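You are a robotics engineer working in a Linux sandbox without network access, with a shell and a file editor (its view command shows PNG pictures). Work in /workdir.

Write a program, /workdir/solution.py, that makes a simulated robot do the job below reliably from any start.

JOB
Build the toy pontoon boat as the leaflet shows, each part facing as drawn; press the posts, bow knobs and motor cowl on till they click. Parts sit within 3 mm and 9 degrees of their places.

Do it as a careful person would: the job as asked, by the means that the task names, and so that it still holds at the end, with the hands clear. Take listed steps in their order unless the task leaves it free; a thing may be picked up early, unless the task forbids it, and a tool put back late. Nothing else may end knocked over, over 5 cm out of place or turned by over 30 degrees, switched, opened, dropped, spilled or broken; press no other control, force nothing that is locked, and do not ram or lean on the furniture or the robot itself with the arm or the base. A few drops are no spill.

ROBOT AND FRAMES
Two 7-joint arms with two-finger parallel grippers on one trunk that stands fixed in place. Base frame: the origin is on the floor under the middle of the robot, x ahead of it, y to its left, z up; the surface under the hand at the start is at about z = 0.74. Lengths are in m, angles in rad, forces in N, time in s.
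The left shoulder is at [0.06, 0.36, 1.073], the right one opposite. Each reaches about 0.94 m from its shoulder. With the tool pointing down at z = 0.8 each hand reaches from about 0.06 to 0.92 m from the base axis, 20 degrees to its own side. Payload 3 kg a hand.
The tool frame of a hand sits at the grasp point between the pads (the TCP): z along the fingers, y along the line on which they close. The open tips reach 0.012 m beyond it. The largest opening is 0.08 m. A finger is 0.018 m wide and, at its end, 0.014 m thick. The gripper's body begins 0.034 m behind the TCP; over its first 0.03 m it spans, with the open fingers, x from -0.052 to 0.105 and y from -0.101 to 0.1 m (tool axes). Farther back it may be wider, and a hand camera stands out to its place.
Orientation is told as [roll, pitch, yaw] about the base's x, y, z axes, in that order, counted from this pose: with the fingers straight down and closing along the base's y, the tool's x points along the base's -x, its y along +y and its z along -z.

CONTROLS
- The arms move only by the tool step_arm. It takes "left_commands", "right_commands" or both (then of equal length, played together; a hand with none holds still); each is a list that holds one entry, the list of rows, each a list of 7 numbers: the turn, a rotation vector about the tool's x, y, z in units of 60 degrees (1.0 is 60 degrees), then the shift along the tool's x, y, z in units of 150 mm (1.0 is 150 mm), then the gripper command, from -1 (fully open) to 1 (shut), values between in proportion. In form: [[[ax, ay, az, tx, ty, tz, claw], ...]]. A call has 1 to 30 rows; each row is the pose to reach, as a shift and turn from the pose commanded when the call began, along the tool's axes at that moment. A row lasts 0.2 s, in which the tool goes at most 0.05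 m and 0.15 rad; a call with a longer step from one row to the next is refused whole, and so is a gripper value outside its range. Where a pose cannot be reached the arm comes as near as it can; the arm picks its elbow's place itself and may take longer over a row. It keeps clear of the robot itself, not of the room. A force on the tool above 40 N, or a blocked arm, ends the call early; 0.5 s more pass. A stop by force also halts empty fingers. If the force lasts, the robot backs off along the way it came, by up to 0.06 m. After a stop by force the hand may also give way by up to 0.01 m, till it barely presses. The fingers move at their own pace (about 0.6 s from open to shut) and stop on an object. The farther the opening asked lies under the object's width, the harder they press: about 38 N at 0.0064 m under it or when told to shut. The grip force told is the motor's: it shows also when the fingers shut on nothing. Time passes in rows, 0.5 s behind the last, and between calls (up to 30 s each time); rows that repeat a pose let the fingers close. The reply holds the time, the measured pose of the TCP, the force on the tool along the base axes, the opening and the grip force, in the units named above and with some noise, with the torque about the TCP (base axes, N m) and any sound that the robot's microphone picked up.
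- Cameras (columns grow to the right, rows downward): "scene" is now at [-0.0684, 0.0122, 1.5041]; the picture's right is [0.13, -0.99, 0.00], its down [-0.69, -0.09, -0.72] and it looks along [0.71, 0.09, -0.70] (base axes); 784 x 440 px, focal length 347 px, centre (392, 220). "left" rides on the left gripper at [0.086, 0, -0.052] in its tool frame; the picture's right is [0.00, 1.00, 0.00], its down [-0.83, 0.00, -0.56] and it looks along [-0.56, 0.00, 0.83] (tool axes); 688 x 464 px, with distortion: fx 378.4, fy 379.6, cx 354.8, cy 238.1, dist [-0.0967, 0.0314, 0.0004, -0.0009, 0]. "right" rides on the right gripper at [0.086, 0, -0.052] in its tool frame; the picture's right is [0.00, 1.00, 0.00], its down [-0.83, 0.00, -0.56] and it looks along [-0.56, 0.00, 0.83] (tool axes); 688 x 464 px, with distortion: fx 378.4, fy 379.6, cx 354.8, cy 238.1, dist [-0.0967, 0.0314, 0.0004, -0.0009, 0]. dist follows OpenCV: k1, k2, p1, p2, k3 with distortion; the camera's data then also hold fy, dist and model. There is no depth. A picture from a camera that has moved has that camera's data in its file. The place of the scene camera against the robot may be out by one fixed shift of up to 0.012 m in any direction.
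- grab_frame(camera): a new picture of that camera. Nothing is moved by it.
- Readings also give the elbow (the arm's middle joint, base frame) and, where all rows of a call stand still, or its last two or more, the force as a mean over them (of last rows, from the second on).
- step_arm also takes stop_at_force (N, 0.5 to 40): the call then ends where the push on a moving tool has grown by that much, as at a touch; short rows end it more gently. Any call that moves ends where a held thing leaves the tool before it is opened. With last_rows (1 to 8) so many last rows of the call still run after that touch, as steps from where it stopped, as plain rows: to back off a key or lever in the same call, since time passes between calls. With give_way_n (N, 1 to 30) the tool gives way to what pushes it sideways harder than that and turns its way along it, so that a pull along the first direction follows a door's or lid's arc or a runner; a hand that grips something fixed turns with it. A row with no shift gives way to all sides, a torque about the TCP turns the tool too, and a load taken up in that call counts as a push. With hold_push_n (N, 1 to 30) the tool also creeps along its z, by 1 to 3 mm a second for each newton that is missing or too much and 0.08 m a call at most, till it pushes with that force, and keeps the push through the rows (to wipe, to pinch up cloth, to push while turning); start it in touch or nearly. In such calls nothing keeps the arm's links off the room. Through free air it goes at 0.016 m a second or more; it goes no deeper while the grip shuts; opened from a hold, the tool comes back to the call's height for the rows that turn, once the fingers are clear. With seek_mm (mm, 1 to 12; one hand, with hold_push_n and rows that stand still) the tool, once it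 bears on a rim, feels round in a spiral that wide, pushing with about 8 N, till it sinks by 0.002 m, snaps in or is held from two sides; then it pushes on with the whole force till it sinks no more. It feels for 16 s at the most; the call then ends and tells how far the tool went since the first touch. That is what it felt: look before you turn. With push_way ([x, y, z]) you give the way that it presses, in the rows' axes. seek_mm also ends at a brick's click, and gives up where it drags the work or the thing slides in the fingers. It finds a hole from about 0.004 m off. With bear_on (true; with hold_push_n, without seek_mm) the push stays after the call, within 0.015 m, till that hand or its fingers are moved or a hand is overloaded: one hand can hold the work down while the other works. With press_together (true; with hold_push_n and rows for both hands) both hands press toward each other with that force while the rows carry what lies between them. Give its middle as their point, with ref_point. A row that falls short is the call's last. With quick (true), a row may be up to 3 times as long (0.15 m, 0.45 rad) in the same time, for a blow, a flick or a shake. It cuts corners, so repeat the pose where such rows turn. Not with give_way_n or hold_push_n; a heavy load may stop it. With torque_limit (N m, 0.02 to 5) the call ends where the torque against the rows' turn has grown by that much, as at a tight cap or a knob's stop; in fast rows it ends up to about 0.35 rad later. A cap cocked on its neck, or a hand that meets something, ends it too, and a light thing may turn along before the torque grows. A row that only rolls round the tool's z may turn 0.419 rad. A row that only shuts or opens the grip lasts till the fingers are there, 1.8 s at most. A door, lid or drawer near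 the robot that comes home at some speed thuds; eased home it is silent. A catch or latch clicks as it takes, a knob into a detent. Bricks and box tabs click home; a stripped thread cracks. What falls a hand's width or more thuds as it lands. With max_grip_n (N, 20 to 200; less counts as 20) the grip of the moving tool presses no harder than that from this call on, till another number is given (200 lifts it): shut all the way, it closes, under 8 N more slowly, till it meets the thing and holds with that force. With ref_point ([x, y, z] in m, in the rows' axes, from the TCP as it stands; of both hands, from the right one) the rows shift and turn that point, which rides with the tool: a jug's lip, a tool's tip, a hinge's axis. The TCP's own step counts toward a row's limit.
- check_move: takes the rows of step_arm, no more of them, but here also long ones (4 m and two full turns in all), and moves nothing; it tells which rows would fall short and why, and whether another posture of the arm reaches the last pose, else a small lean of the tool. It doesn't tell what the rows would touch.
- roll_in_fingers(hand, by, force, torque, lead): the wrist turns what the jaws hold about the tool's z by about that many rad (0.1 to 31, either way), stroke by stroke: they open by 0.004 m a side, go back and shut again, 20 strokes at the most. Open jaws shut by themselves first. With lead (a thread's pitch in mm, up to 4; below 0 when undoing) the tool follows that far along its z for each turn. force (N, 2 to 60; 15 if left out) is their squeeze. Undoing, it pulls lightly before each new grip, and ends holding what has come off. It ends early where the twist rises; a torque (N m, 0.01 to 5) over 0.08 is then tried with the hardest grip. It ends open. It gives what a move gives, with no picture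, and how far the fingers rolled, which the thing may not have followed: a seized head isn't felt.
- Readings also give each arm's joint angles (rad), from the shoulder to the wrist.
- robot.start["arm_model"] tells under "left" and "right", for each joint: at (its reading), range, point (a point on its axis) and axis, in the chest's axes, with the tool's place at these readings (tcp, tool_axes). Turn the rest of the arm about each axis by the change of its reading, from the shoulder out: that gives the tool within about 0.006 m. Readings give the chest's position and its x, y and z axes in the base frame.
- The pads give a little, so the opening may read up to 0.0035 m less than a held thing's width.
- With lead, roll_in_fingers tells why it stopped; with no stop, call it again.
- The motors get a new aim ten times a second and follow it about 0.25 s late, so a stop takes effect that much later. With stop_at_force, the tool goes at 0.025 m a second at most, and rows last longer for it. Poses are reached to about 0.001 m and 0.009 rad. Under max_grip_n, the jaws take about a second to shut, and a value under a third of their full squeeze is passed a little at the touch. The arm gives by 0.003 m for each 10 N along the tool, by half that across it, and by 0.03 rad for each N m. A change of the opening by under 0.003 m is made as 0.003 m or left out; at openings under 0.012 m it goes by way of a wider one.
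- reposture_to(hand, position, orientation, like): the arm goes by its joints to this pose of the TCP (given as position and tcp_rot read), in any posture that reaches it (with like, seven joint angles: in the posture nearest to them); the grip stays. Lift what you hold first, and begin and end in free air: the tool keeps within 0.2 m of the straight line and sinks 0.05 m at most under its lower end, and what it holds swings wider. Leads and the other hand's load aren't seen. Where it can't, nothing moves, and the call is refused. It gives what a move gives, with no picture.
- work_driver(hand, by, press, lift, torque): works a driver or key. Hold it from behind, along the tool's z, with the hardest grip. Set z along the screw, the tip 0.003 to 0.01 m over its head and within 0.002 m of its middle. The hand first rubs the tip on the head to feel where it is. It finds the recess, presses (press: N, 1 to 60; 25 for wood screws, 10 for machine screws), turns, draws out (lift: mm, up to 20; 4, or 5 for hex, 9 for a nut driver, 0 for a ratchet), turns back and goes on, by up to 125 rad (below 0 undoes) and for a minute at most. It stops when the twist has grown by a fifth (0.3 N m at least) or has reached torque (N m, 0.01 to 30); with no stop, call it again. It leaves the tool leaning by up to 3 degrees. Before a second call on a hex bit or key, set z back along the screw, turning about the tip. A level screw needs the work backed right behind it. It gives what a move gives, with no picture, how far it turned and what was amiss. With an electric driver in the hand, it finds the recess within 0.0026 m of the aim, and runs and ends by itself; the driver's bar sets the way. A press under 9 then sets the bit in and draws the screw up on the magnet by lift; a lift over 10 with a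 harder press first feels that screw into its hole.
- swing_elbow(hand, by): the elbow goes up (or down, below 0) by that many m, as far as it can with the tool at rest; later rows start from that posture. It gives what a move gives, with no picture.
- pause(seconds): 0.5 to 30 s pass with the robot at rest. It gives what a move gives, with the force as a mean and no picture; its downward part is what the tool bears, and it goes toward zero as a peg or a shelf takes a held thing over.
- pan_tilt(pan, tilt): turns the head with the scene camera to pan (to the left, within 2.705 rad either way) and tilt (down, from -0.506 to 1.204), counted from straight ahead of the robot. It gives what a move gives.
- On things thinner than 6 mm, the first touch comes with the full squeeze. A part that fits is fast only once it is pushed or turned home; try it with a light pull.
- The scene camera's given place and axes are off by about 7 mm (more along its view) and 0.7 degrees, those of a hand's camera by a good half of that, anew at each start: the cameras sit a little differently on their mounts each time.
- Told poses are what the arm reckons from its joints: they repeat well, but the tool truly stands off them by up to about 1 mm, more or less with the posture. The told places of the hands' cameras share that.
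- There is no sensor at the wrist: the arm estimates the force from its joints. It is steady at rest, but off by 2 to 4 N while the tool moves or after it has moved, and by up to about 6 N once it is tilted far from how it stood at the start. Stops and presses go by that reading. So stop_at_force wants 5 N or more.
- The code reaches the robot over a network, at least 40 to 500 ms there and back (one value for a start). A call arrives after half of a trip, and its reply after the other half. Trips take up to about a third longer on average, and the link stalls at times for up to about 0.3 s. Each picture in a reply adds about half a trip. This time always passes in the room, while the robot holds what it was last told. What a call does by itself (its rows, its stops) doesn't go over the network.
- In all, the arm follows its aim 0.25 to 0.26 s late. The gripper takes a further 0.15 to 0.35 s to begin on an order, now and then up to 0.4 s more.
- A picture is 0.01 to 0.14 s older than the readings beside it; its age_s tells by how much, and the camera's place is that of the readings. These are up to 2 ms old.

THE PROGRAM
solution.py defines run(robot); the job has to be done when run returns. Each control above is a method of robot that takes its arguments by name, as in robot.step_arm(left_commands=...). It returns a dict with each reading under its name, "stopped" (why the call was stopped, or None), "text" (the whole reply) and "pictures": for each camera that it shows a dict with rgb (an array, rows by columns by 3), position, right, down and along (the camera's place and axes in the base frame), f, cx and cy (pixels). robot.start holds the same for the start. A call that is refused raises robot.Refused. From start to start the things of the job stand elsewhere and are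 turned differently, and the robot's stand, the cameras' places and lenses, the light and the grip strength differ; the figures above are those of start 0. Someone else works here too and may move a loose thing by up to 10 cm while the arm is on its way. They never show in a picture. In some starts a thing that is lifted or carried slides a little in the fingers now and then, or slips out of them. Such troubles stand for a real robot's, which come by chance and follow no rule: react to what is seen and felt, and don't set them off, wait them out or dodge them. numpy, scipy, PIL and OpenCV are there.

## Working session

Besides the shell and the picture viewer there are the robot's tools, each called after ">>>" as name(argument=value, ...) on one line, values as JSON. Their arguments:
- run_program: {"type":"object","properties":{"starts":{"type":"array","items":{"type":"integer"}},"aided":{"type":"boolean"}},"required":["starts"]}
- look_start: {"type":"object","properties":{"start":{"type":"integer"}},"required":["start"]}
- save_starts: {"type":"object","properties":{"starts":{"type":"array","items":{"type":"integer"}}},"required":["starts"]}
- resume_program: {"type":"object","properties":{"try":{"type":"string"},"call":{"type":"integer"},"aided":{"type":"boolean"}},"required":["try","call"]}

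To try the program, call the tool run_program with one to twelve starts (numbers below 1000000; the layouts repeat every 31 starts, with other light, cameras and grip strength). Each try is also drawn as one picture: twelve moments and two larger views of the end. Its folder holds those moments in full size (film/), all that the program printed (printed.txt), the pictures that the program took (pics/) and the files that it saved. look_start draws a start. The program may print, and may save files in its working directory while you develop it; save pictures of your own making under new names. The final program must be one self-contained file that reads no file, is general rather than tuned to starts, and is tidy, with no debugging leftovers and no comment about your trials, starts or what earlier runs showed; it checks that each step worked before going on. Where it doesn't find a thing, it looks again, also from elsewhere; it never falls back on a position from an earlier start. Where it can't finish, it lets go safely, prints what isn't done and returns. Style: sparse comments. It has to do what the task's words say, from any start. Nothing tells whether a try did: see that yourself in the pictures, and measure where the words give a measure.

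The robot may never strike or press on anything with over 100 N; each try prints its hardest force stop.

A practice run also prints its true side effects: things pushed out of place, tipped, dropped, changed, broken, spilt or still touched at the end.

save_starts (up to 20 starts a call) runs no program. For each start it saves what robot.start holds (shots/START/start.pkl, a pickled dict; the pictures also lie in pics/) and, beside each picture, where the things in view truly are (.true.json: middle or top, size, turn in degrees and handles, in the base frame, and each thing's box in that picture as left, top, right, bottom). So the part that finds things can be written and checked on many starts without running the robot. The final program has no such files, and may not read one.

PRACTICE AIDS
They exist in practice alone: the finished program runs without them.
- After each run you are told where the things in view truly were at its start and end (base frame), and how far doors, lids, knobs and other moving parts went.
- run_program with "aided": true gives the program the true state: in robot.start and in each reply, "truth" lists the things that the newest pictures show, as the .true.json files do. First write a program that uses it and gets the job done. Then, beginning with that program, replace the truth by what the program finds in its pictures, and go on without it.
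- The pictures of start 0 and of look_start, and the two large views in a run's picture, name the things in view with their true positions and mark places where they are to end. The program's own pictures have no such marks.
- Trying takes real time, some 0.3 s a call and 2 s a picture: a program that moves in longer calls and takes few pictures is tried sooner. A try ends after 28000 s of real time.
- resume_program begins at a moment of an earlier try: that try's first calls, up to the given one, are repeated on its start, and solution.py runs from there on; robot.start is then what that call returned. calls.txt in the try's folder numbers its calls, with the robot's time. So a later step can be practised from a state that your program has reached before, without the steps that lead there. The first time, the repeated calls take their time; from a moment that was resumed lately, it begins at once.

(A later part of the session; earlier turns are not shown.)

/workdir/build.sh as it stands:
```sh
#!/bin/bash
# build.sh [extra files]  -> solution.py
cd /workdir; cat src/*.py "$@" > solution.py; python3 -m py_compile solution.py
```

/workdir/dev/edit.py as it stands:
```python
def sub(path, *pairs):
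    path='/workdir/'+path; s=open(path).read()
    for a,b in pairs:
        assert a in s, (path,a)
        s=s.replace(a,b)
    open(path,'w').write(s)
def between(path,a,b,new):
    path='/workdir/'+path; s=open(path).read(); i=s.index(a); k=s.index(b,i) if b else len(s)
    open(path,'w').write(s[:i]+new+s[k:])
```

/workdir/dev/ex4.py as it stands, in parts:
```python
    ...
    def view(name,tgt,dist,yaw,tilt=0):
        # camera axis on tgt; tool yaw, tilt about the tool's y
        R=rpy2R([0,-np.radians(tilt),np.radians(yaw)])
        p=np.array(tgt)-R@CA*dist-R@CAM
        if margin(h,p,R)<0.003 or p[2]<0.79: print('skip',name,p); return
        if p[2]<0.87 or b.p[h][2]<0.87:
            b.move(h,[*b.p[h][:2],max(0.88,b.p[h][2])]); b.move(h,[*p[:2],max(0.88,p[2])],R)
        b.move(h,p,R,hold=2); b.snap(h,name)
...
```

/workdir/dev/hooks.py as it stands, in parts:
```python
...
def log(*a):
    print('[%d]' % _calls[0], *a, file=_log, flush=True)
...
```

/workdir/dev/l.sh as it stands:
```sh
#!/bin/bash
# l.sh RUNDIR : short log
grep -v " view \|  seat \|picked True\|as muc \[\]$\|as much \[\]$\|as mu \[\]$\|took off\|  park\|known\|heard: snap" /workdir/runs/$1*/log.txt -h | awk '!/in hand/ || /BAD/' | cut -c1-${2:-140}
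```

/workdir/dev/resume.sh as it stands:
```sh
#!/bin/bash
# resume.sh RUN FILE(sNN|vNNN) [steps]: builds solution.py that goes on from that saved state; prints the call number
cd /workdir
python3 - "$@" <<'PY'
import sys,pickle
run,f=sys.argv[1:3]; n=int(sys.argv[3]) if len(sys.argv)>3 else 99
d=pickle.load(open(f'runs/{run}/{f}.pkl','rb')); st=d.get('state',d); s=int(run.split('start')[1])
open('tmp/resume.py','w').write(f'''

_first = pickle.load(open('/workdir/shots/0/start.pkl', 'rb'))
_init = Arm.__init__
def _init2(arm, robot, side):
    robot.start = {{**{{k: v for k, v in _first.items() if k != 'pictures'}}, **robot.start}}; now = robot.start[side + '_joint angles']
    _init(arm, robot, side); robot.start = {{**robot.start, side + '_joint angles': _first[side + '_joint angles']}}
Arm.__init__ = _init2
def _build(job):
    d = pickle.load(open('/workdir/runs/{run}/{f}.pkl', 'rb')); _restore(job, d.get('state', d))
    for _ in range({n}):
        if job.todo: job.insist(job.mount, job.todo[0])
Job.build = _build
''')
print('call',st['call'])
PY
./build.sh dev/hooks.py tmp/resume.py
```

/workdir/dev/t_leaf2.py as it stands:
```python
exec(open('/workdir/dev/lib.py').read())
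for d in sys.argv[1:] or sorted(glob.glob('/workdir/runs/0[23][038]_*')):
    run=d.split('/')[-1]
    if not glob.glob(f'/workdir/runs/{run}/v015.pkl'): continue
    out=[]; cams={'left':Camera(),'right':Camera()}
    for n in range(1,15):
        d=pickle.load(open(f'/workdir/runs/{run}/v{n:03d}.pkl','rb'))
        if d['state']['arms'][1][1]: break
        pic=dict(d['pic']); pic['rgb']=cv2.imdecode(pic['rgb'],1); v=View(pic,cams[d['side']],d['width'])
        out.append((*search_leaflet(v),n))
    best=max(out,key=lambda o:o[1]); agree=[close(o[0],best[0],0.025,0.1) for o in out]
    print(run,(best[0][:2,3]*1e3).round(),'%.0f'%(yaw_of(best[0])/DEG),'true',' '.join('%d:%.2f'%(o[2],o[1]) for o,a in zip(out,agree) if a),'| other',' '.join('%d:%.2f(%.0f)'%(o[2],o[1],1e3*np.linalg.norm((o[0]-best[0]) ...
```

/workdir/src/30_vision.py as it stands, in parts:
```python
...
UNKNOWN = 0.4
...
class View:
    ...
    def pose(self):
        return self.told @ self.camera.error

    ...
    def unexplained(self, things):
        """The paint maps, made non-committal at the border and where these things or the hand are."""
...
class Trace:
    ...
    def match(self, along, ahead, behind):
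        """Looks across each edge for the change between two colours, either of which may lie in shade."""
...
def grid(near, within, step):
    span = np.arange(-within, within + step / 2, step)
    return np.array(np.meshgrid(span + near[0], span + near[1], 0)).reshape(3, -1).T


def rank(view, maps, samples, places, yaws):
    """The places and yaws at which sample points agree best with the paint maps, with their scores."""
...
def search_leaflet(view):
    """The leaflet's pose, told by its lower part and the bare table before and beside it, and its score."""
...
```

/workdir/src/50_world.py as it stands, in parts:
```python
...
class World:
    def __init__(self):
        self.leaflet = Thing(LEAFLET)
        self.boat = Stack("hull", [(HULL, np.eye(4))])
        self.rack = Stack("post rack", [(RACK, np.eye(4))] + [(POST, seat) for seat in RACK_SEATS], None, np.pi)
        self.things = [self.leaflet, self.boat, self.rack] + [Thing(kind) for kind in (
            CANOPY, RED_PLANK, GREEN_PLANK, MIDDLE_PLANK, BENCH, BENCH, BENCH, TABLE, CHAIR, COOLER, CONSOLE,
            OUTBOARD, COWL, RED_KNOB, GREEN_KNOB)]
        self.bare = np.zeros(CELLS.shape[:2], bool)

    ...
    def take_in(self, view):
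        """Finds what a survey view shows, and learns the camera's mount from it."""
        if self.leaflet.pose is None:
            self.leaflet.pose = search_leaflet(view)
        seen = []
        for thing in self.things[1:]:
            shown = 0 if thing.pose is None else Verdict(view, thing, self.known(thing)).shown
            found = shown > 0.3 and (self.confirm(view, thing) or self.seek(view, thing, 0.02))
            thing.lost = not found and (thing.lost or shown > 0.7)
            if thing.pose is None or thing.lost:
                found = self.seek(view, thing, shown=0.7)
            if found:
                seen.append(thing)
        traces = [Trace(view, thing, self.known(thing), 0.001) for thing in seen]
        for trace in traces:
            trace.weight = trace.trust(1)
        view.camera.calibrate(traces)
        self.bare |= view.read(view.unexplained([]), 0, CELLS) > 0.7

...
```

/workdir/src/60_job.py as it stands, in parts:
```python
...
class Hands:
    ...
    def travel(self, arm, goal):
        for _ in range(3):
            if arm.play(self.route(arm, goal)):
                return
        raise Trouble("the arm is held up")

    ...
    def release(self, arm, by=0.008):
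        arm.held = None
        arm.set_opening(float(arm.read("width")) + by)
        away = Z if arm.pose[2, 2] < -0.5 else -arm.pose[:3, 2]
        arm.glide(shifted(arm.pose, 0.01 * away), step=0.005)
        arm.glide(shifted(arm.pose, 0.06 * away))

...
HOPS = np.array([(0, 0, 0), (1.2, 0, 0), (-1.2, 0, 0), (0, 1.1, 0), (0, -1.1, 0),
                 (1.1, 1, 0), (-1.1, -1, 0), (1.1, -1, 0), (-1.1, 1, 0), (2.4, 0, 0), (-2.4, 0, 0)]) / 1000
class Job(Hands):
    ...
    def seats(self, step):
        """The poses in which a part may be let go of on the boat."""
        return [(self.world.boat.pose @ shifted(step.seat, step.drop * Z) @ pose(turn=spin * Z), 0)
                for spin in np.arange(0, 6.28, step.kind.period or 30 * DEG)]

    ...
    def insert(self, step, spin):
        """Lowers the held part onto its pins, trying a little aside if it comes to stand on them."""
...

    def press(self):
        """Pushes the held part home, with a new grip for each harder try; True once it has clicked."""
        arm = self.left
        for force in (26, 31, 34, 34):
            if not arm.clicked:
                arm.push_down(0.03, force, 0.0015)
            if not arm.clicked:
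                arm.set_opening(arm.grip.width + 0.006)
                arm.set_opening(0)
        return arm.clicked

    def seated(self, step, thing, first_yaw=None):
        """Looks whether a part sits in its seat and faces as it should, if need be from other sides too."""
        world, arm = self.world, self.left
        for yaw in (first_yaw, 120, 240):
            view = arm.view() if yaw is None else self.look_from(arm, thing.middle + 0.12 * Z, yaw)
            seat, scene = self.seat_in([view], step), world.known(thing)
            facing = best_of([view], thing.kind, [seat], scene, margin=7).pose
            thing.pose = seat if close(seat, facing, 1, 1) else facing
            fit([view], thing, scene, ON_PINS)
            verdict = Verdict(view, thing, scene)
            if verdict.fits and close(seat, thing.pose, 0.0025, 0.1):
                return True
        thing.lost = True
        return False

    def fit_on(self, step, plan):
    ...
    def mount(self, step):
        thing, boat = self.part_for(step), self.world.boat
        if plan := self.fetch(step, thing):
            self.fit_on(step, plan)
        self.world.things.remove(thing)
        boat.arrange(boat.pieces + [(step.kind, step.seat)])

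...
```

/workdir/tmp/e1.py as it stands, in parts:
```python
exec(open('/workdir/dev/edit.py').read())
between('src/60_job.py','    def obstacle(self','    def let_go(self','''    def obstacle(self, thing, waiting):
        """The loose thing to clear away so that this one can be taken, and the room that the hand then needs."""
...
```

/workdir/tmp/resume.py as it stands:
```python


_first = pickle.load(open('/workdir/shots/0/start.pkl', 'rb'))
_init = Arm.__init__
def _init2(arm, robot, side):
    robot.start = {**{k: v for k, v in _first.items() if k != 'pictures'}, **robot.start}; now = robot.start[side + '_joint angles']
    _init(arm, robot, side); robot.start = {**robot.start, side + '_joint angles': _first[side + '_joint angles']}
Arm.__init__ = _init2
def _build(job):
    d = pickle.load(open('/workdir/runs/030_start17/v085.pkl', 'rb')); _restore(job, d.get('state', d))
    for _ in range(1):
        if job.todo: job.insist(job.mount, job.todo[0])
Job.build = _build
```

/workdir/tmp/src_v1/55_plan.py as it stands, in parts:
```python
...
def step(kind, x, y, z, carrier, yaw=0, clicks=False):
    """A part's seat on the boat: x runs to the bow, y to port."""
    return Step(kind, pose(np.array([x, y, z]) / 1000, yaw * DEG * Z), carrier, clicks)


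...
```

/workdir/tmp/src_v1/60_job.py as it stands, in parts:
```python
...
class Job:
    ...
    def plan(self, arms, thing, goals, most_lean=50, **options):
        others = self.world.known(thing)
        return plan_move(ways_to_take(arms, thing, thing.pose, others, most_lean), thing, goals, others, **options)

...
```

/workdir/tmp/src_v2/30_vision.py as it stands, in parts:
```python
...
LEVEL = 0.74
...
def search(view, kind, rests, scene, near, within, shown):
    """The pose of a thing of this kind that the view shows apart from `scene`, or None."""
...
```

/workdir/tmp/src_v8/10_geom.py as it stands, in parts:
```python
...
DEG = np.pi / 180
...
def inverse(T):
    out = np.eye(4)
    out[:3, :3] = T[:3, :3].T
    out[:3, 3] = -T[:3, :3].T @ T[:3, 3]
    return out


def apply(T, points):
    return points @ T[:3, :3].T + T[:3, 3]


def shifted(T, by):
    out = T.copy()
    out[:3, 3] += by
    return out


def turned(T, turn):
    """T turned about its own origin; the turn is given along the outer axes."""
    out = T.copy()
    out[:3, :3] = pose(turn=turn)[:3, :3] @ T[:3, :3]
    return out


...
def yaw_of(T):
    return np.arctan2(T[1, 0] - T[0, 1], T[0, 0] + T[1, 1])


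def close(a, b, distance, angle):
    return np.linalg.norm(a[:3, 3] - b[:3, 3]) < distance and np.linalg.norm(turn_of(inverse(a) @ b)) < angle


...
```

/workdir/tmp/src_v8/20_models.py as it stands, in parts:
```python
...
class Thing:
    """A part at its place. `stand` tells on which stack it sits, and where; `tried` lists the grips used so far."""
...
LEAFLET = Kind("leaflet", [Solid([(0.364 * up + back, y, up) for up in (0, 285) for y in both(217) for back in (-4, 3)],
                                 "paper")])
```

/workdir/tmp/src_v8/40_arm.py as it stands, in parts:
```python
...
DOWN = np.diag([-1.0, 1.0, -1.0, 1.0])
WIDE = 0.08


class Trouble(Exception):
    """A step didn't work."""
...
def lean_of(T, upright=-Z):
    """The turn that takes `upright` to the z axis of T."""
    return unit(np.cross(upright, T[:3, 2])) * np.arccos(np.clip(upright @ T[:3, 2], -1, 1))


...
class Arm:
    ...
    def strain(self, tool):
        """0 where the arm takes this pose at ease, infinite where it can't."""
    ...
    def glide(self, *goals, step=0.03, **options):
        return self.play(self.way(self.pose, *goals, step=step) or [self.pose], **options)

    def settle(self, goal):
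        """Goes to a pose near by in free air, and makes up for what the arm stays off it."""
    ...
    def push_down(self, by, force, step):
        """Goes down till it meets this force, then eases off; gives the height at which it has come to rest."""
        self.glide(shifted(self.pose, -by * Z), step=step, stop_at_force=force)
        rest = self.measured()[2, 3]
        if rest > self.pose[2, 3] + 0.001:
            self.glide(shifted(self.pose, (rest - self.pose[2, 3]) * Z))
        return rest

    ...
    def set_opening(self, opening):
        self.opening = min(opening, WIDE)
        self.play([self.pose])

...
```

```bash
cd /workdir && sed -i "s/    best=max(out/    if not out: continue\n    best=max(out/" dev/t_leaf2.py && (timeout 560 python3 dev/t_leaf2.py) ; python3 - <<'EOF'
import glob,re,collections
import numpy as np
tab=collections.defaultdict(list)
for f in sorted(glob.glob('runs/0[23][0348]_*/log.txt')):
    cur=None
    for l in open(f):
        m=re.match(r'\[\d+\] pick (.*?) (left|right) at.*lean (\d+)',l)
        if m: cur=m.group(1);k=0;d=np.zeros(3);first=None;seats=[]
        m=re.search(r'took off by.* z (\S+)',l)
        if m: z0=float(m.group(1))
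        m=re.search(r'in hand moved \[(.*?)\]',l)
        if m: d=d+np.array(m.group(1).split(),float)
        m=re.search(r'  seat \[(.*?)\]',l)
        if m: seats.append(np.array(m.group(1).split(),float))
        m=re.search(r'push 10 N to (\S+) (\w+)',l)
        if m:
            if first is None: first=(*d,z0-740,seats[-1][2])
            z=float(m.group(1))
            if z<(6 if cur in('post','motor cowl') or 'knob' in cur else 4): tab[cur].append((k,*first))
            k+=1
np.set_printoptions(precision=2,suppress=True)
for k,v in tab.items():
    v=np.array(v); print(k.ljust(18),*[f'hop{h} n{(v[:,0]==h).sum()} {np.median(v[v[:,0]==h,1:],0)}' for h in (0,1,2) if (v[:,0]==h).sum()>1], 'sd',v[:,1:].std(0))
EOF
```

```text
028_start12 [990.  -6.] -4 true 1:0.79 9:0.81 | other 2:0.64(394) 5:0.64(264) 6:0.69(277) 8:0.65(297) 10:0.66(261) 11:0.59(205) 12:0.64(255) 13:0.56(249) hue spread 0.04
028_start13 [1014.   90.] -6 true 1:0.89 9:0.89 | other 2:0.56(318) 5:0.65(240) 6:0.64(249) 8:0.66(362) 10:0.64(341) 11:0.59(521) 12:0.65(371) 13:0.58(258) 14:0.59(363) hue spread 0.02
028_start14 [1046.   98.] 14 true 1:0.83 9:0.85 | other 2:0.63(370) 5:0.66(313) 6:0.69(325) 8:0.67(344) 10:0.64(503) 11:0.61(422) 12:0.63(382) 13:0.62(311) 14:0.57(501) hue spread 0.03
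028_start15 [974. -62.] 8 true 1:0.88 9:0.91 12:0.60 | other 2:0.60(458) 5:0.64(289) 6:0.64(300) 7:0.55(390) 8:0.59(64) 10:0.61(377) 11:0.64(419) 13:0.62(392) hue spread 0.06
028_start16 [1006.   26.] 16 true 1:0.87 9:0.89 | other 2:0.61(408) 4:0.57(284) 5:0.60(347) 6:0.68(288) 8:0.66(314) 10:0.68(345) 11:0.64(362) 12:0.67(234) 13:0.64(264) 14:0.56(349) hue spread 0.06
030_start17 [894. -78.] 2 true 1:0.70 9:0.80 | other 2:0.57(354) 5:0.62(243) 6:0.68(266) 7:0.55(255) 8:0.69(260) 10:0.63(283) 11:0.61(206) 12:0.63(142) 13:0.63(208) 14:0.56(195) hue spread 0.02
030_start18 [974. -62.] -2 true 1:0.78 9:0.82 | other 2:0.66(450) 5:0.63(351) 6:0.67(289) 8:0.66(333) 10:0.69(272) 11:0.61(377) 12:0.66(147) 13:0.60(243) 14:0.56(334) hue spread 0.05
030_start19 [1014.   74.] 10 true 1:0.90 9:0.88 | other 2:0.55(369) 5:0.61(272) 6:0.62(284) 8:0.62(425) 10:0.60(468) 11:0.66(511) 12:0.58(354) 13:0.64(424) 14:0.57(526) hue spread 0.07
030_start43 [990.  -6.] -4 true 1:0.81 9:0.82 | other 2:0.69(416) 4:0.57(328) 5:0.63(290) 6:0.60(318) 8:0.67(304) 10:0.71(261) 11:0.60(205) 12:0.70(226) 13:0.59(57) hue spread 0.04
030_start45 [1054.   90.] 14 true 1:0.82 9:0.84 | other 2:0.62(370) 5:0.65(314) 6:0.69(334) 8:0.64(344) 10:0.64(504) 11:0.61(419) 12:0.62(387) 13:0.63(317) 14:0.57(488) hue spread 0.02
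030_start47 [998.  34.] 14 true 1:0.91 9:0.91 | other 5:0.60(273) 6:0.64(278) 8:0.63(271) 10:0.61(352) 11:0.63(455) 12:0.61(320) 13:0.64(256) 14:0.57(351) hue spread 0.06
033_start47 [1006.   26.] 14 true 1:0.91 9:0.91 | other 5:0.60(284) 6:0.64(288) 7:0.55(302) 8:0.62(273) 10:0.61(351) 11:0.63(456) 12:0.61(311) 13:0.63(264) 14:0.57(357) hue spread 0.07
033_start65 [926. -86.] -4 true 1:0.89 9:0.90 | other 5:0.61(295) 6:0.63(329) 8:0.62(317) 10:0.63(272) 11:0.59(211) 12:0.62(151) 13:0.59(74) 14:0.57(306) hue spread 0.06
033_start66 [902. -78.] 0 true 1:0.80 9:0.82 | other 2:0.56(402) 5:0.61(298) 6:0.67(255) 7:0.55(260) 8:0.68(243) 10:0.63(276) 11:0.59(338) 12:0.64(48) 13:0.58(198) 14:0.63(329) hue spread 0.04
033_start67 [934. -94.] -16 true 1:0.86 9:0.91 12:0.70 | other 2:0.56(287) 5:0.58(391) 6:0.63(306) 7:0.55(377) 8:0.67(295) 10:0.62(317) 11:0.59(326) 13:0.66(41) 14:0.57(324) hue spread 0.05
033_start69 [910.  58.] -6 true 1:0.76 9:0.80 | other 2:0.57(201) 5:0.63(195) 6:0.68(200) 7:0.55(210) 8:0.67(202) 10:0.67(224) 11:0.58(342) 12:0.62(215) 13:0.62(195) 14:0.55(339) hue spread 0.03
033_start71 [1054.  122.] 8 true 1:0.70 9:0.71 | other 2:0.66(351) 5:0.62(307) 6:0.66(306) 8:0.66(370) 10:0.64(503) 11:0.58(440) 12:0.64(391) 13:0.56(247) 14:0.56(368) hue spread 0.05
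033_start73 [966. 106.] -14 true 1:0.91 9:0.88 | other 5:0.59(224) 6:0.63(232) 8:0.62(248) 10:0.65(429) 11:0.60(390) 12:0.62(262) 13:0.62(33) 14:0.60(520) hue spread 0.06
033_start74 [982.  -6.] -4 true 1:0.83 9:0.84 | other 2:0.62(409) 4:0.57(323) 5:0.60(283) 6:0.64(265) 8:0.62(249) 10:0.63(268) 11:0.55(477) 12:0.67(200) hue spread 0.03
bench              hop0 n53 [  0.09   0.14  -0.07   0.5  787.22] hop1 n11 [  0.13   0.28  -0.18   0.3  787.1 ] sd [0.19 0.21 0.68 0.21 0.44]
middle plank       hop0 n22 [  0.     0.16  -0.32  -0.65 778.07] sd [0.22 0.22 1.04 8.84 0.23]
red edged plank    hop0 n16 [ -0.07   0.13   0.     0.3  778.27] hop1 n5 [  0.16   0.27   0.08   0.6  778.16] sd [0.33 0.2  0.31 0.28 0.41]
green edged plank  hop0 n19 [  0.02   0.1   -0.03   0.2  778.46] hop1 n2 [  0.38   0.07  -0.42  -0.1  777.92] sd [0.24 0.19 1.   0.27 0.6 ]
cooler             hop0 n15 [  0.29   0.16  -0.26   0.7  787.36] hop1 n4 [  0.29   0.08  -0.13   0.65 787.14] sd [0.29 0.21 0.33 0.2  0.3 ]
toy table          hop0 n21 [ -0.09   0.14   0.15   0.3  787.43] sd [0.3  0.16 0.66 0.24 0.26]
helm chair         hop0 n14 [  0.03   0.1   -0.28  -0.3  787.11] hop1 n5 [ -0.03   0.15  -0.46  -0.1  787.19] sd [0.25 0.16 0.48 0.32 0.45]
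helm console       hop0 n16 [ -0.11   0.01  -0.05   0.3  787.14] hop1 n3 [  0.06   0.15  -0.01   0.1  787.  ] sd [0.3  0.21 3.   0.3  0.32]
outboard           hop0 n18 [  0.17   0.17  -0.24   0.25 752.2 ] sd [0.29 0.19 0.29 0.3  0.37]
green bow knob     hop0 n19 [ -0.03   0.1    0.     0.3  787.07] sd [0.36 0.18 0.74 0.46 0.26]
red bow knob       hop0 n16 [  0.25   0.16  -0.08   0.65 787.1 ] hop2 n2 [  0.04   0.14   0.02   0.2  787.15] sd [0.33 0.19 0.53 0.42 0.27]
motor cowl         hop0 n18 [  0.     0.14  -0.03   0.25 799.14] sd [0.64 0.18 0.58 0.49 0.46]
post               hop0 n72 [ -0.06   0.12  -0.23   7.7  787.08] hop2 n4 [ -0.06   0.17  -0.39   7.65 787.34] sd [0.16 0.16 2.15 0.91 0.47]
canopy             hop0 n19 [  0.29   0.12  -0.12  -0.1  862.75] sd [0.45 0.17 0.56 0.16 0.38]
```

```bash
cd /workdir && python3 - <<'EOF'
import sys; sys.path.insert(0,'dev')
from edit import *
between('src/30_vision.py','def search_leaflet(view):',None,'''def search_leaflet(view):
    """How well the leaflet's lower part and the bare table around it show in a view, and at which pose."""
    count = np.arange(240)
    up, across, role = 0.08 * (count * 0.618 % 1) ** 2 + 0.004, 0.41 * (count * 0.755 % 1 - 0.5), count % 4
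    points = np.column_stack([0.364 * up, np.where(role == 1, 0.221 * np.sign(across), across), LEVEL + up])
    points[role == 3] = points[role == 3] * Y + (-0.008, 0, LEVEL)
    paints, maps = np.where(role % 2, 0, LEAFLET.paints[0]), view.unexplained([])
    maps[LEAFLET.paints[0]] = np.clip(2 * maps[LEAFLET.paints[0]] - UNKNOWN * 1.5, 0, 1)
    samples, places = (points, np.tile((-0.8, 0, 0.6), (240, 1)), paints), grid((0.95, 0.05), 0.36, 0.008)
    at, yaw, score = rank(view, maps, samples, places, np.arange(-40, 41, 2) * DEG)[0]
    return score, pose(at + LEVEL * Z, yaw * Z)
''')
EOF
sed -i 's/out.append((\*search_leaflet(v),n))/out.append((*search_leaflet(v)[::-1],n))/; s/o\[1\]>.55/o[1]>.58/' dev/t_leaf2.py; timeout 560 python3 dev/t_leaf2.py 028_start12 030_start17 030_start43 033_start66 033_start69 033_start71 028_start16 030_start18
```

```text
028_start12 [990.  -6.] -4 true 1:0.85 9:0.88 | other 5:0.59(264) 6:0.65(277) 8:0.60(275) 10:0.61(251) 12:0.59(255) hue spread 0.04
030_start17 [894. -78.] 2 true 1:0.76 9:0.82 | other 6:0.66(266) 8:0.65(260) 12:0.59(80) 13:0.59(204) hue spread 0.02
030_start43 [990.  -6.] -4 true 1:0.86 9:0.87 | other 2:0.64(426) 5:0.60(285) 8:0.62(257) 10:0.69(261) 12:0.67(226) hue spread 0.04
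033_start66 [902. -78.] 0 true 1:0.85 9:0.86 | other 6:0.64(255) 8:0.64(238) 10:0.58(276) 12:0.60(48) 14:0.62(329) hue spread 0.04
033_start69 [910.  58.] -8 true 1:0.82 9:0.85 | other 5:0.58(195) 6:0.65(200) 8:0.63(188) 10:0.61(218) 13:0.60(195) hue spread 0.03
033_start71 [1054.  122.] 8 true 1:0.73 9:0.75 | other 2:0.59(351) 5:0.59(307) 6:0.62(312) 8:0.59(347) 10:0.60(368) hue spread 0.05
028_start16 [1006.   26.] 16 true 1:0.89 9:0.91 | other 2:0.59(408) 6:0.65(288) 8:0.61(314) 10:0.66(351) 11:0.59(288) 12:0.63(234) 13:0.62(264) hue spread 0.06
030_start18 [974. -62.] -2 true 1:0.83 9:0.88 | other 2:0.58(450) 6:0.64(289) 8:0.59(244) 10:0.63(272) hue spread 0.05
```

```bash
cd /workdir && python3 - <<'EOF'
import sys; sys.path.insert(0,'dev')
from edit import *
sub('src/50_world.py',
("""        if self.leaflet.pose is None:
            self.leaflet.pose = search_leaflet(view)
""","""        if view.pose[0, 2] > 0.7:
            self.leaflet_sightings.append(search_leaflet(view))
            _, self.leaflet.pose = max(self.leaflet_sightings, key=lambda sighting: sighting[0])
"""),
("        self.leaflet = Thing(LEAFLET)\n","        self.leaflet, self.leaflet_sightings = Thing(LEAFLET), []\n"))
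between('src/60_job.py','    def press(self):','    def seated(','''    def press(self, step):
        """Presses a part that is on its pin with the shut fingertips; True once it has clicked."""
        arm = self.left
        top = arm.pose[:3, 3] - self.tips_over(step)
''')
EOF
sed -n '/def insert/,/def mount(/p' src/60_job.py
```

```text
    def insert(self, step, spin):
        """Lowers the held part onto its pins, trying a little aside if it comes to stand on them."""
        arm = self.left
        for hop in HOPS:
            tool = self.line_up(step, spin)
            above = (arm.pose - tool)[2, 3]
            arm.settle(shifted(tool, (tool[:3, :3] @ hop) * (1, 1, 0) + above * Z))
            short = arm.push_down(above + 0.004, 10, 0.001) - tool[2, 3]
            if short < (0.006 if step.clicks else 0.004):
                return
            if short > step.entry + 0.008:
                break
        raise Trouble(f"the {step.kind.name} doesn't go onto its pins")

    def press(self, step):
        """Presses a part that is on its pin with the shut fingertips; True once it has clicked."""
        arm = self.left
        top = arm.pose[:3, 3] - self.tips_over(step)
    def seated(self, step, thing, first_yaw=None):
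        """Looks whether a part sits in its seat and faces as it should, if need be from other sides too."""
        world, arm = self.world, self.left
        for yaw in (first_yaw, 120, 240):
            view = arm.view() if yaw is None else self.look_from(arm, thing.middle + 0.12 * Z, yaw)
            seat, scene = self.seat_in([view], step), world.known(thing)
            facing = best_of([view], thing.kind, [seat], scene, margin=7).pose
            thing.pose = seat if close(seat, facing, 1, 1) else facing
            fit([view], thing, scene, ON_PINS)
            verdict = Verdict(view, thing, scene)
            if verdict.fits and close(seat, thing.pose, 0.0025, 0.1):
                return True
        thing.lost = True
        return False

    def fit_on(self, step, plan):
        world, arm, thing = self.world, plan.arm, plan.arm.held
        arm.clicked = False
        thing.tried.append(plan.grip.pose[:3, 1])
        self.insert(step, pose(turn=yaw_of(inverse(world.boat.pose @ step.seat) @ plan.goal) * Z))
        clicked = step.clicks and self.press()
        self.release(arm)
        thing.pose = world.boat.pose @ step.seat
        if not (clicked or self.seated(step, thing)):
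            raise Trouble(f"the {step.kind.name} isn't in its seat")
        if step.clicks and not clicked:
            print(f"Not done: the {step.kind.name} is in its seat, but was not heard to click.")

    def mount(self, step):
```

```bash
cd /workdir && python3 - <<'EOF'
import sys; sys.path.insert(0,'dev')
from edit import *
between('src/60_job.py','    def press(self, step):','    def seated(','''    def press(self, thing, tool):
        """Presses a part that stands on its pin with the shut fingertips, turned like `tool`, till it clicks."""
        arm, top = self.left, apply(thing.pose, thing.kind.bounds[0, 1] * Z)
        if arm.strain(upright := turned(tool, -lean_of(tool))) < np.inf:
            tool = upright
        above = shifted(tool, top - apply(tool, TIPS * Z) + 0.012 * Z)
        self.travel(arm, above)
        arm.set_opening(0)
        arm.settle(above)
        for force in (28, 32, 35):
            if not arm.clicked:
                arm.push_down(0.03, force, 0.0015)
        arm.glide(shifted(above, 0.04 * Z))

''')
between('src/60_job.py','    def fit_on(','    def mount(','''    def fit_on(self, step, plan):
        world, arm, thing = self.world, plan.arm, plan.arm.held
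        arm.clicked = False
        thing.tried.append(plan.grip.pose[:3, 1])
        self.insert(step, pose(turn=yaw_of(inverse(world.boat.pose @ step.seat) @ plan.goal) * Z))
        if step.clicks and not arm.clicked:
            arm.push_down(0.03, 26, 0.0015)
        tool = arm.pose
        self.release(arm)
        thing.pose = world.boat.pose @ step.seat
        if not (step.clicks and arm.clicked or self.seated(step, thing)):
            raise Trouble(f"the {step.kind.name} isn't in its seat")
        if step.clicks and not arm.clicked:
            self.press(thing, tool)
            if not arm.clicked:
                print(f"Not done: the {step.kind.name} is on its pin, but was not heard to click.")

''')
sub('src/60_job.py',
("close(seat, thing.pose, 0.0025, 0.1):","close(seat, thing.pose, 0.005 if step.clicks else 0.0025, 0.1):"),
("""(tool[:3, :3] @ hop) * (1, 1, 0) + above * Z))""","""(tool[:3, :3] @ (hop + lead)) * (1, 1, 0) + above * Z))"""),
("""        arm = self.left
        for hop in HOPS:""","""        arm, lead = self.left, 0 if step.clicks else 0.0004 * X
        for hop in HOPS:"""))
sub('src/40_arm.py',("WIDE = 0.08\n","WIDE = 0.08\nTIPS = 0.012\n"))
EOF
grep -n "" runs/033_start65/log.txt | sed -n '/STEP 0 /,/STEP 1 /p' | cut -c1-160 | grep -v " view " ; dev/resume.sh 033_start47 s12 2
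```

```text
49:[73] STEP 0 middle plank
50:[73] pick middle plank left at [705. 404. 740.] yaw -180 cost 1.90 lean 0 open 24 grip [-80.   0.  22.] to [705. 275. 778.] 0  
52:[77]    picked False w 22.8 [-1.3 -2.1  0.3]
53:[77] pick middle plank left at [706. 403. 740.] yaw 0 cost 2.06 lean 0 open 24 grip [-80.   0.  22.] to [705. 275. 778.] 0  
56:[87]    took off by [ 0.5  0.  -0.1] z 739.4
57:[88]    picked True w 7.3 [ 0.3 -0.6 -1.5]
59:[90]    in hand moved [-0.15  0.49 -0.51] [-0.01 -0.14  0.03] sh0.55 c0.75 p0.50 e0.99 f0.67
60:[90]    seat [704.26 275.23 777.62] 0.18 local [-0.  0.] sh0.42 c0.85 p0.80 e0.97 f0.76
62:[92]    in hand moved [0.15 0.29 4.63] [-0.36 -0.54  0.64] sh0.57 c0.74 p0.44 e0.98 f0.54
63:[92]    seat [704.29 275.22 777.57] 0.17 local [-0.  0.] sh0.33 c0.87 p0.84 e0.94 f0.66
65:[94]    in hand moved [-0.11 -0.21  0.24] [-0.56 -0.26 -0.27] sh0.58 c0.75 p0.41 e0.99 f0.59
66:[94]    seat [704.22 275.16 777.64] 0.16 local [ 0. -0.] sh0.35 c0.88 p0.85 e0.95 f0.74
67:[98]     step_arm stopped in row 17 (left hand): the force on the tool changed by as muc []
68:[98]    push 10 N to 1.4 False
70:[102]    seat [704.8  275.23 777.72] 0.19 local [0. 0.] sh0.57 c0.88 p0.88 e0.93 f0.68
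72:[105]    seat [704.65 274.62 778.08] 0.19 local [-0. -0.] sh0.56 c0.90 p0.87 e0.96 f0.72
74:[107]    seat [704.75 274.78 777.85] 0.13 local [0. 0.] sh0.57 c0.94 p0.91 e0.96 f0.76
75:[107]    check False [0.52 0.99 4.59] [-0.07 -1.93  0.46] sh0.99 c0.94 p0.61 e0.98 f0.87
76:[107] TROUBLE the middle plank isn't in its seat
77:[108] STEP 0 middle plank
78:[108] HUNT middle plank
82:[115]    rummaged 32 6 middle plank True [705. 276. 792.] [0.04 0.01 1.  ] 0.92/0.97 0.98/0.98 0.82/0.92
83:[115] pick middle plank left at [705. 276. 783.] yaw 1 cost 0.03 lean 0 open 63 grip [ 0.  0. 15.] to [705. 275. 778.] 0  
86:[124]    took off by [-0.31  0.   -0.13] z 782.7
87:[125]    picked True w 48.3 [0.2 0.3 0. ]
89:[127]    in hand moved [0.03 0.29 0.26] [0.21 0.19 0.03] sh0.54 c0.78 p0.76 e0.98 f0.96
90:[127]    seat [704.37 274.97 778.2 ] 0.16 local [-0.02  0.  ] sh0.21 c0.95 p0.91 e0.94 f1.00
92:[129]    in hand moved [0.21 0.09 0.01] [ 0.07  0.04 -0.05] sh0.53 c0.78 p0.76 e0.81 f0.67
93:[129]    seat [704.46 275.03 778.05] 0.15 local [-0.01  0.  ] sh0.26 c0.90 p0.90 e0.91 f1.00
94:[133]     step_arm stopped in row 17 (left hand): the force on the tool changed by as muc []
95:[133]    push 10 N to -0.4 False
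97:[137]    seat [703.91 274.86 778.2 ] 0.03 local [-0. -0.] sh0.52 c0.92 p0.91 e0.97 f0.53
98:[137]    check True [-0.15 -0.14  0.07] [ 0.    0.03 -0.08] sh0.77 c0.87 p0.40 e0.97 f0.37
99:[137] STEP 1 green edged plank
call 541
```

>>> resume_program(try="033_start47", call=541)

```text
start 47: the program ran to its end; ended at 1105 s after 72 calls; force stops 0; side effects: none; picture: runs/034_start47/film.png
truly, at the start (base frame, m): boat hull middle [0.8, 0.15, 0.768], turned -87.0 degrees; middle plank middle [0.755, 0.416, 0.749], turned 4.0 degrees; red edged plank middle [0.731, 0.604, 0.749], turned 7.0 degrees; green edged plank middle [0.761, 0.494, 0.749], turned -2.0 degrees; toy bench middle [0.565, 0.028, 0.757], turned -82.0 degrees; toy bench middle [0.763, -0.116, 0.757], turned -77.0 degrees; toy bench middle [0.868, -0.093, 0.757], turned -76.0 degrees; helm console middle [0.805, -0.214, 0.763], turned -89.0 degrees; helm chair middle [0.675, -0.134, 0.761], turned -87.0 degrees; toy table middle [0.72, -0.198, 0.756], turned -120.0 degrees; toy cooler middle [0.883, -0.254, 0.752], turned -110.0 degrees; toy outboard middle [0.778, -0.279, 0.768], turned -104.0 degrees; boat canopy middle [0.618, 0.273, 0.75], turned -1.0 degrees; motor cowl middle [0.711, -0.257, 0.752], turned -85.0 degrees; red bow knob middle [0.57, -0.068, 0.748], turned -80.0 degrees; green bow knob middle [0.553, -0.205, 0.748], turned -115.0 degrees
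truly, at the end (base frame, m): boat hull middle [0.702, 0.257, 0.768], turned -10.0 degrees; middle plank middle [0.711, 0.256, 0.787], turned -10.0 degrees; red edged plank middle [0.72, 0.305, 0.787], turned -11.0 degrees; green edged plank middle [0.702, 0.207, 0.787], turned -10.0 degrees; toy bench middle [0.662, 0.318, 0.804], turned -11.0 degrees; toy bench middle [0.778, 0.296, 0.804], turned -11.0 degrees; toy bench middle [0.758, 0.195, 0.804], turned 169.0 degrees; helm console middle [0.667, 0.216, 0.81], turned -10.0 degrees; helm chair middle [0.624, 0.223, 0.808], turned -11.0 degrees; toy table middle [0.768, 0.245, 0.803], turned 50.0 degrees; toy cooler middle [0.633, 0.271, 0.799], turned -11.0 degrees; toy outboard middle [0.55, 0.285, 0.78], turned -10.0 degrees; boat canopy middle [0.635, 0.74, 0.75], turned 90.0 degrees; motor cowl middle [0.55, 0.285, 0.811], turned 81.0 degrees; canopy post middle [0.656, 0.111, 0.79], turned -101.0 degrees; canopy post middle [0.647, 0.066, 0.79], turned -101.0 degrees
```

```bash
cd /workdir && grep -v " view " runs/034_start47/log.txt | cut -c1-150 | sed -n '/STEP 12/,/STEP 13/p'
```

```text
[541] STEP 12 red bow knob
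[541] pick red bow knob left at [573. -67. 740.] yaw 0 cost 0.02 lean 0 open 31 grip [ 0.  0. 16.] to [834. 293. 787.] -11  
[551]    took off by [-0.23  0.   -0.75] z 740.6
[552]    picked True w 13.9 [0.8 0.2 0.4]
[555]    in hand moved [ 0.34  0.21 -0.29] [0.01 0.05 0.  ] sh0.89 c1.00 p1.00 e0.92 f0.93
[555]    seat [833.28 292.59 787.  ] -10.45 local [-0.61  0.23] sh0.31 c0.94 p0.79 e0.91 f1.00
[557]    in hand moved [ 0.19 -0.09 -0.2 ] [0.   0.01 0.  ] sh0.83 c0.98 p0.98 e0.92 f0.89
[557]    seat [833.23 292.69 787.23] -10.50 local [-0.61  0.26] sh0.24 c0.93 p0.91 e0.92 f0.91
[561]     step_arm stopped in row 18 (left hand): the force on the tool changed by as muc []
[561]    push 10 N to 1.8 False
[562]     step_arm stopped in row 11 (left hand): the force on the tool changed by as muc ['heard: snap']
[562]    push 26 N to -0.5 True
[565] STEP 13 motor cowl
```

```bash
cd /workdir && dev/resume.sh 033_start47 s12 4 && sed -i 's/            arm.push_down(0.03, 26, 0.0015)/            pass/; s/arm.push_down(above + 0.004, 10, 0.001)/arm.push_down(above + 0.004, 7, 0.001)/' solution.py && grep -c "^            pass" solution.py
```

```text
call 541
1
```

>>> resume_program(try="033_start47", call=541)

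```text
start 47: the program ran to its end; ended at 1217 s after 139 calls; force stops 0; side effects: none; picture: runs/035_start47/film.png
truly, at the start (base frame, m): boat hull middle [0.8, 0.15, 0.768], turned -87.0 degrees; middle plank middle [0.755, 0.416, 0.749], turned 4.0 degrees; red edged plank middle [0.731, 0.604, 0.749], turned 7.0 degrees; green edged plank middle [0.761, 0.494, 0.749], turned -2.0 degrees; toy bench middle [0.565, 0.028, 0.757], turned -82.0 degrees; toy bench middle [0.763, -0.116, 0.757], turned -77.0 degrees; toy bench middle [0.868, -0.093, 0.757], turned -76.0 degrees; helm console middle [0.805, -0.214, 0.763], turned -89.0 degrees; helm chair middle [0.675, -0.134, 0.761], turned -87.0 degrees; toy table middle [0.72, -0.198, 0.756], turned -120.0 degrees; toy cooler middle [0.883, -0.254, 0.752], turned -110.0 degrees; toy outboard middle [0.778, -0.279, 0.768], turned -104.0 degrees; boat canopy middle [0.618, 0.273, 0.75], turned -1.0 degrees; motor cowl middle [0.711, -0.257, 0.752], turned -85.0 degrees; red bow knob middle [0.57, -0.068, 0.748], turned -80.0 degrees; green bow knob middle [0.553, -0.205, 0.748], turned -115.0 degrees
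truly, at the end (base frame, m): boat hull middle [0.702, 0.257, 0.768], turned -10.0 degrees; middle plank middle [0.711, 0.256, 0.787], turned -10.0 degrees; red edged plank middle [0.72, 0.305, 0.787], turned -11.0 degrees; green edged plank middle [0.702, 0.207, 0.787], turned -10.0 degrees; toy bench middle [0.662, 0.318, 0.804], turned -11.0 degrees; toy bench middle [0.778, 0.296, 0.804], turned -11.0 degrees; toy bench middle [0.758, 0.195, 0.804], turned 169.0 degrees; helm console middle [0.667, 0.216, 0.81], turned -10.0 degrees; helm chair middle [0.625, 0.224, 0.808], turned -11.0 degrees; toy table middle [0.768, 0.245, 0.803], turned 50.0 degrees; toy cooler middle [0.633, 0.271, 0.799], turned -11.0 degrees; toy outboard middle [0.55, 0.285, 0.78], turned -10.0 degrees; boat canopy middle [0.635, 0.74, 0.75], turned 90.0 degrees; motor cowl middle [0.551, 0.285, 0.811], turned 81.0 degrees; canopy post middle [0.589, 0.219, 0.829], turned -162.0 degrees; canopy post middle [0.61, 0.333, 0.829], turned -131.0 degrees
```

```bash
cd /workdir && dev/l.sh 035_start47 150; grep -c snap runs/035_start47/log.txt
```

```text
[541] STEP 12 red bow knob
[541] pick red bow knob left at [573. -67. 740.] yaw 0 cost 0.02 lean 0 open 31 grip [ 0.  0. 16.] to [834. 293. 787.] -11  
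[558]    push 7 N to 2.3 False
[562]    check True [-0.41 -0.24  0.94] [-0.26  0.58 -0.  ] sh0.97 c0.99 p0.99 e0.88 f0.94
[568]    push 28 N to 14.6 True
[569] STEP 13 motor cowl
[569] pick motor cowl right at [ 712. -257.  740.] yaw 3 cost 0.60 lean 0 open 47 grip [ 0.  0. 16.] to [ 620. -155.  740.] -60  
[588] pick motor cowl left at [ 620. -155.  740.] yaw 120 cost 0.00 lean 0 open 47 grip [ 0.  0. 16.] to [552. 286. 799.] -11  
[611]    push 7 N to 1.6 False
[615]    check True [ 0.07 -0.16  1.33] [-0.32 -0.06 -0.  ] sh1.00 c0.86 p0.86 e0.94 f0.89
[621]    push 28 N to 19.7 True
[622] STEP 14 post
[622] pick post left at [657. 111. 748.] yaw 79 cost 0.03 lean 0 open 29 grip [ 0.  0. 65.] to [591. 219. 787.] 20  
[639]    push 7 N to 1.4 False
[643]    check True [-0.04 -0.11  1.38] [ 0.12 -0.08  0.  ] sh1.00 c0.93 p0.90 e0.91 f0.50
[649]    push 28 N to 32.8 True
[650] STEP 15 post
[650] pick post left at [648.  66. 748.] yaw 79 cost 0.02 lean 0 open 29 grip [ 0.  0. 65.] to [612. 333. 787.] 50  
[668]    push 7 N to 1.2 False
[672]    check True [-0.36  0.    1.72] [0.03 0.14 0.  ] sh1.00 c0.93 p0.91 e0.96 f0.76
[678]    push 28 N to 32.6 True
4
```

```bash
cd /workdir && ./build.sh dev/hooks.py && cat > dev/b.sh <<'EOF'
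#!/bin/bash
# b.sh NNN : the notable lines of a batch
for d in /workdir/runs/$1_*; do r=$(basename $d); echo "== $r hops $(grep -c 'push 10 N to \([5-9]\|[12][0-9]\)\.' $d/log.txt)"; /workdir/dev/l.sh $r/ 150 | grep -v "check True\|push 10 N to\|STEP\|\] pick \|push 26.*True\|REVIEW \[\]\|in hand\|left the tool" | head -${2:-14}; done
EOF
chmod +x dev/b.sh
```

```text
(no output)
```

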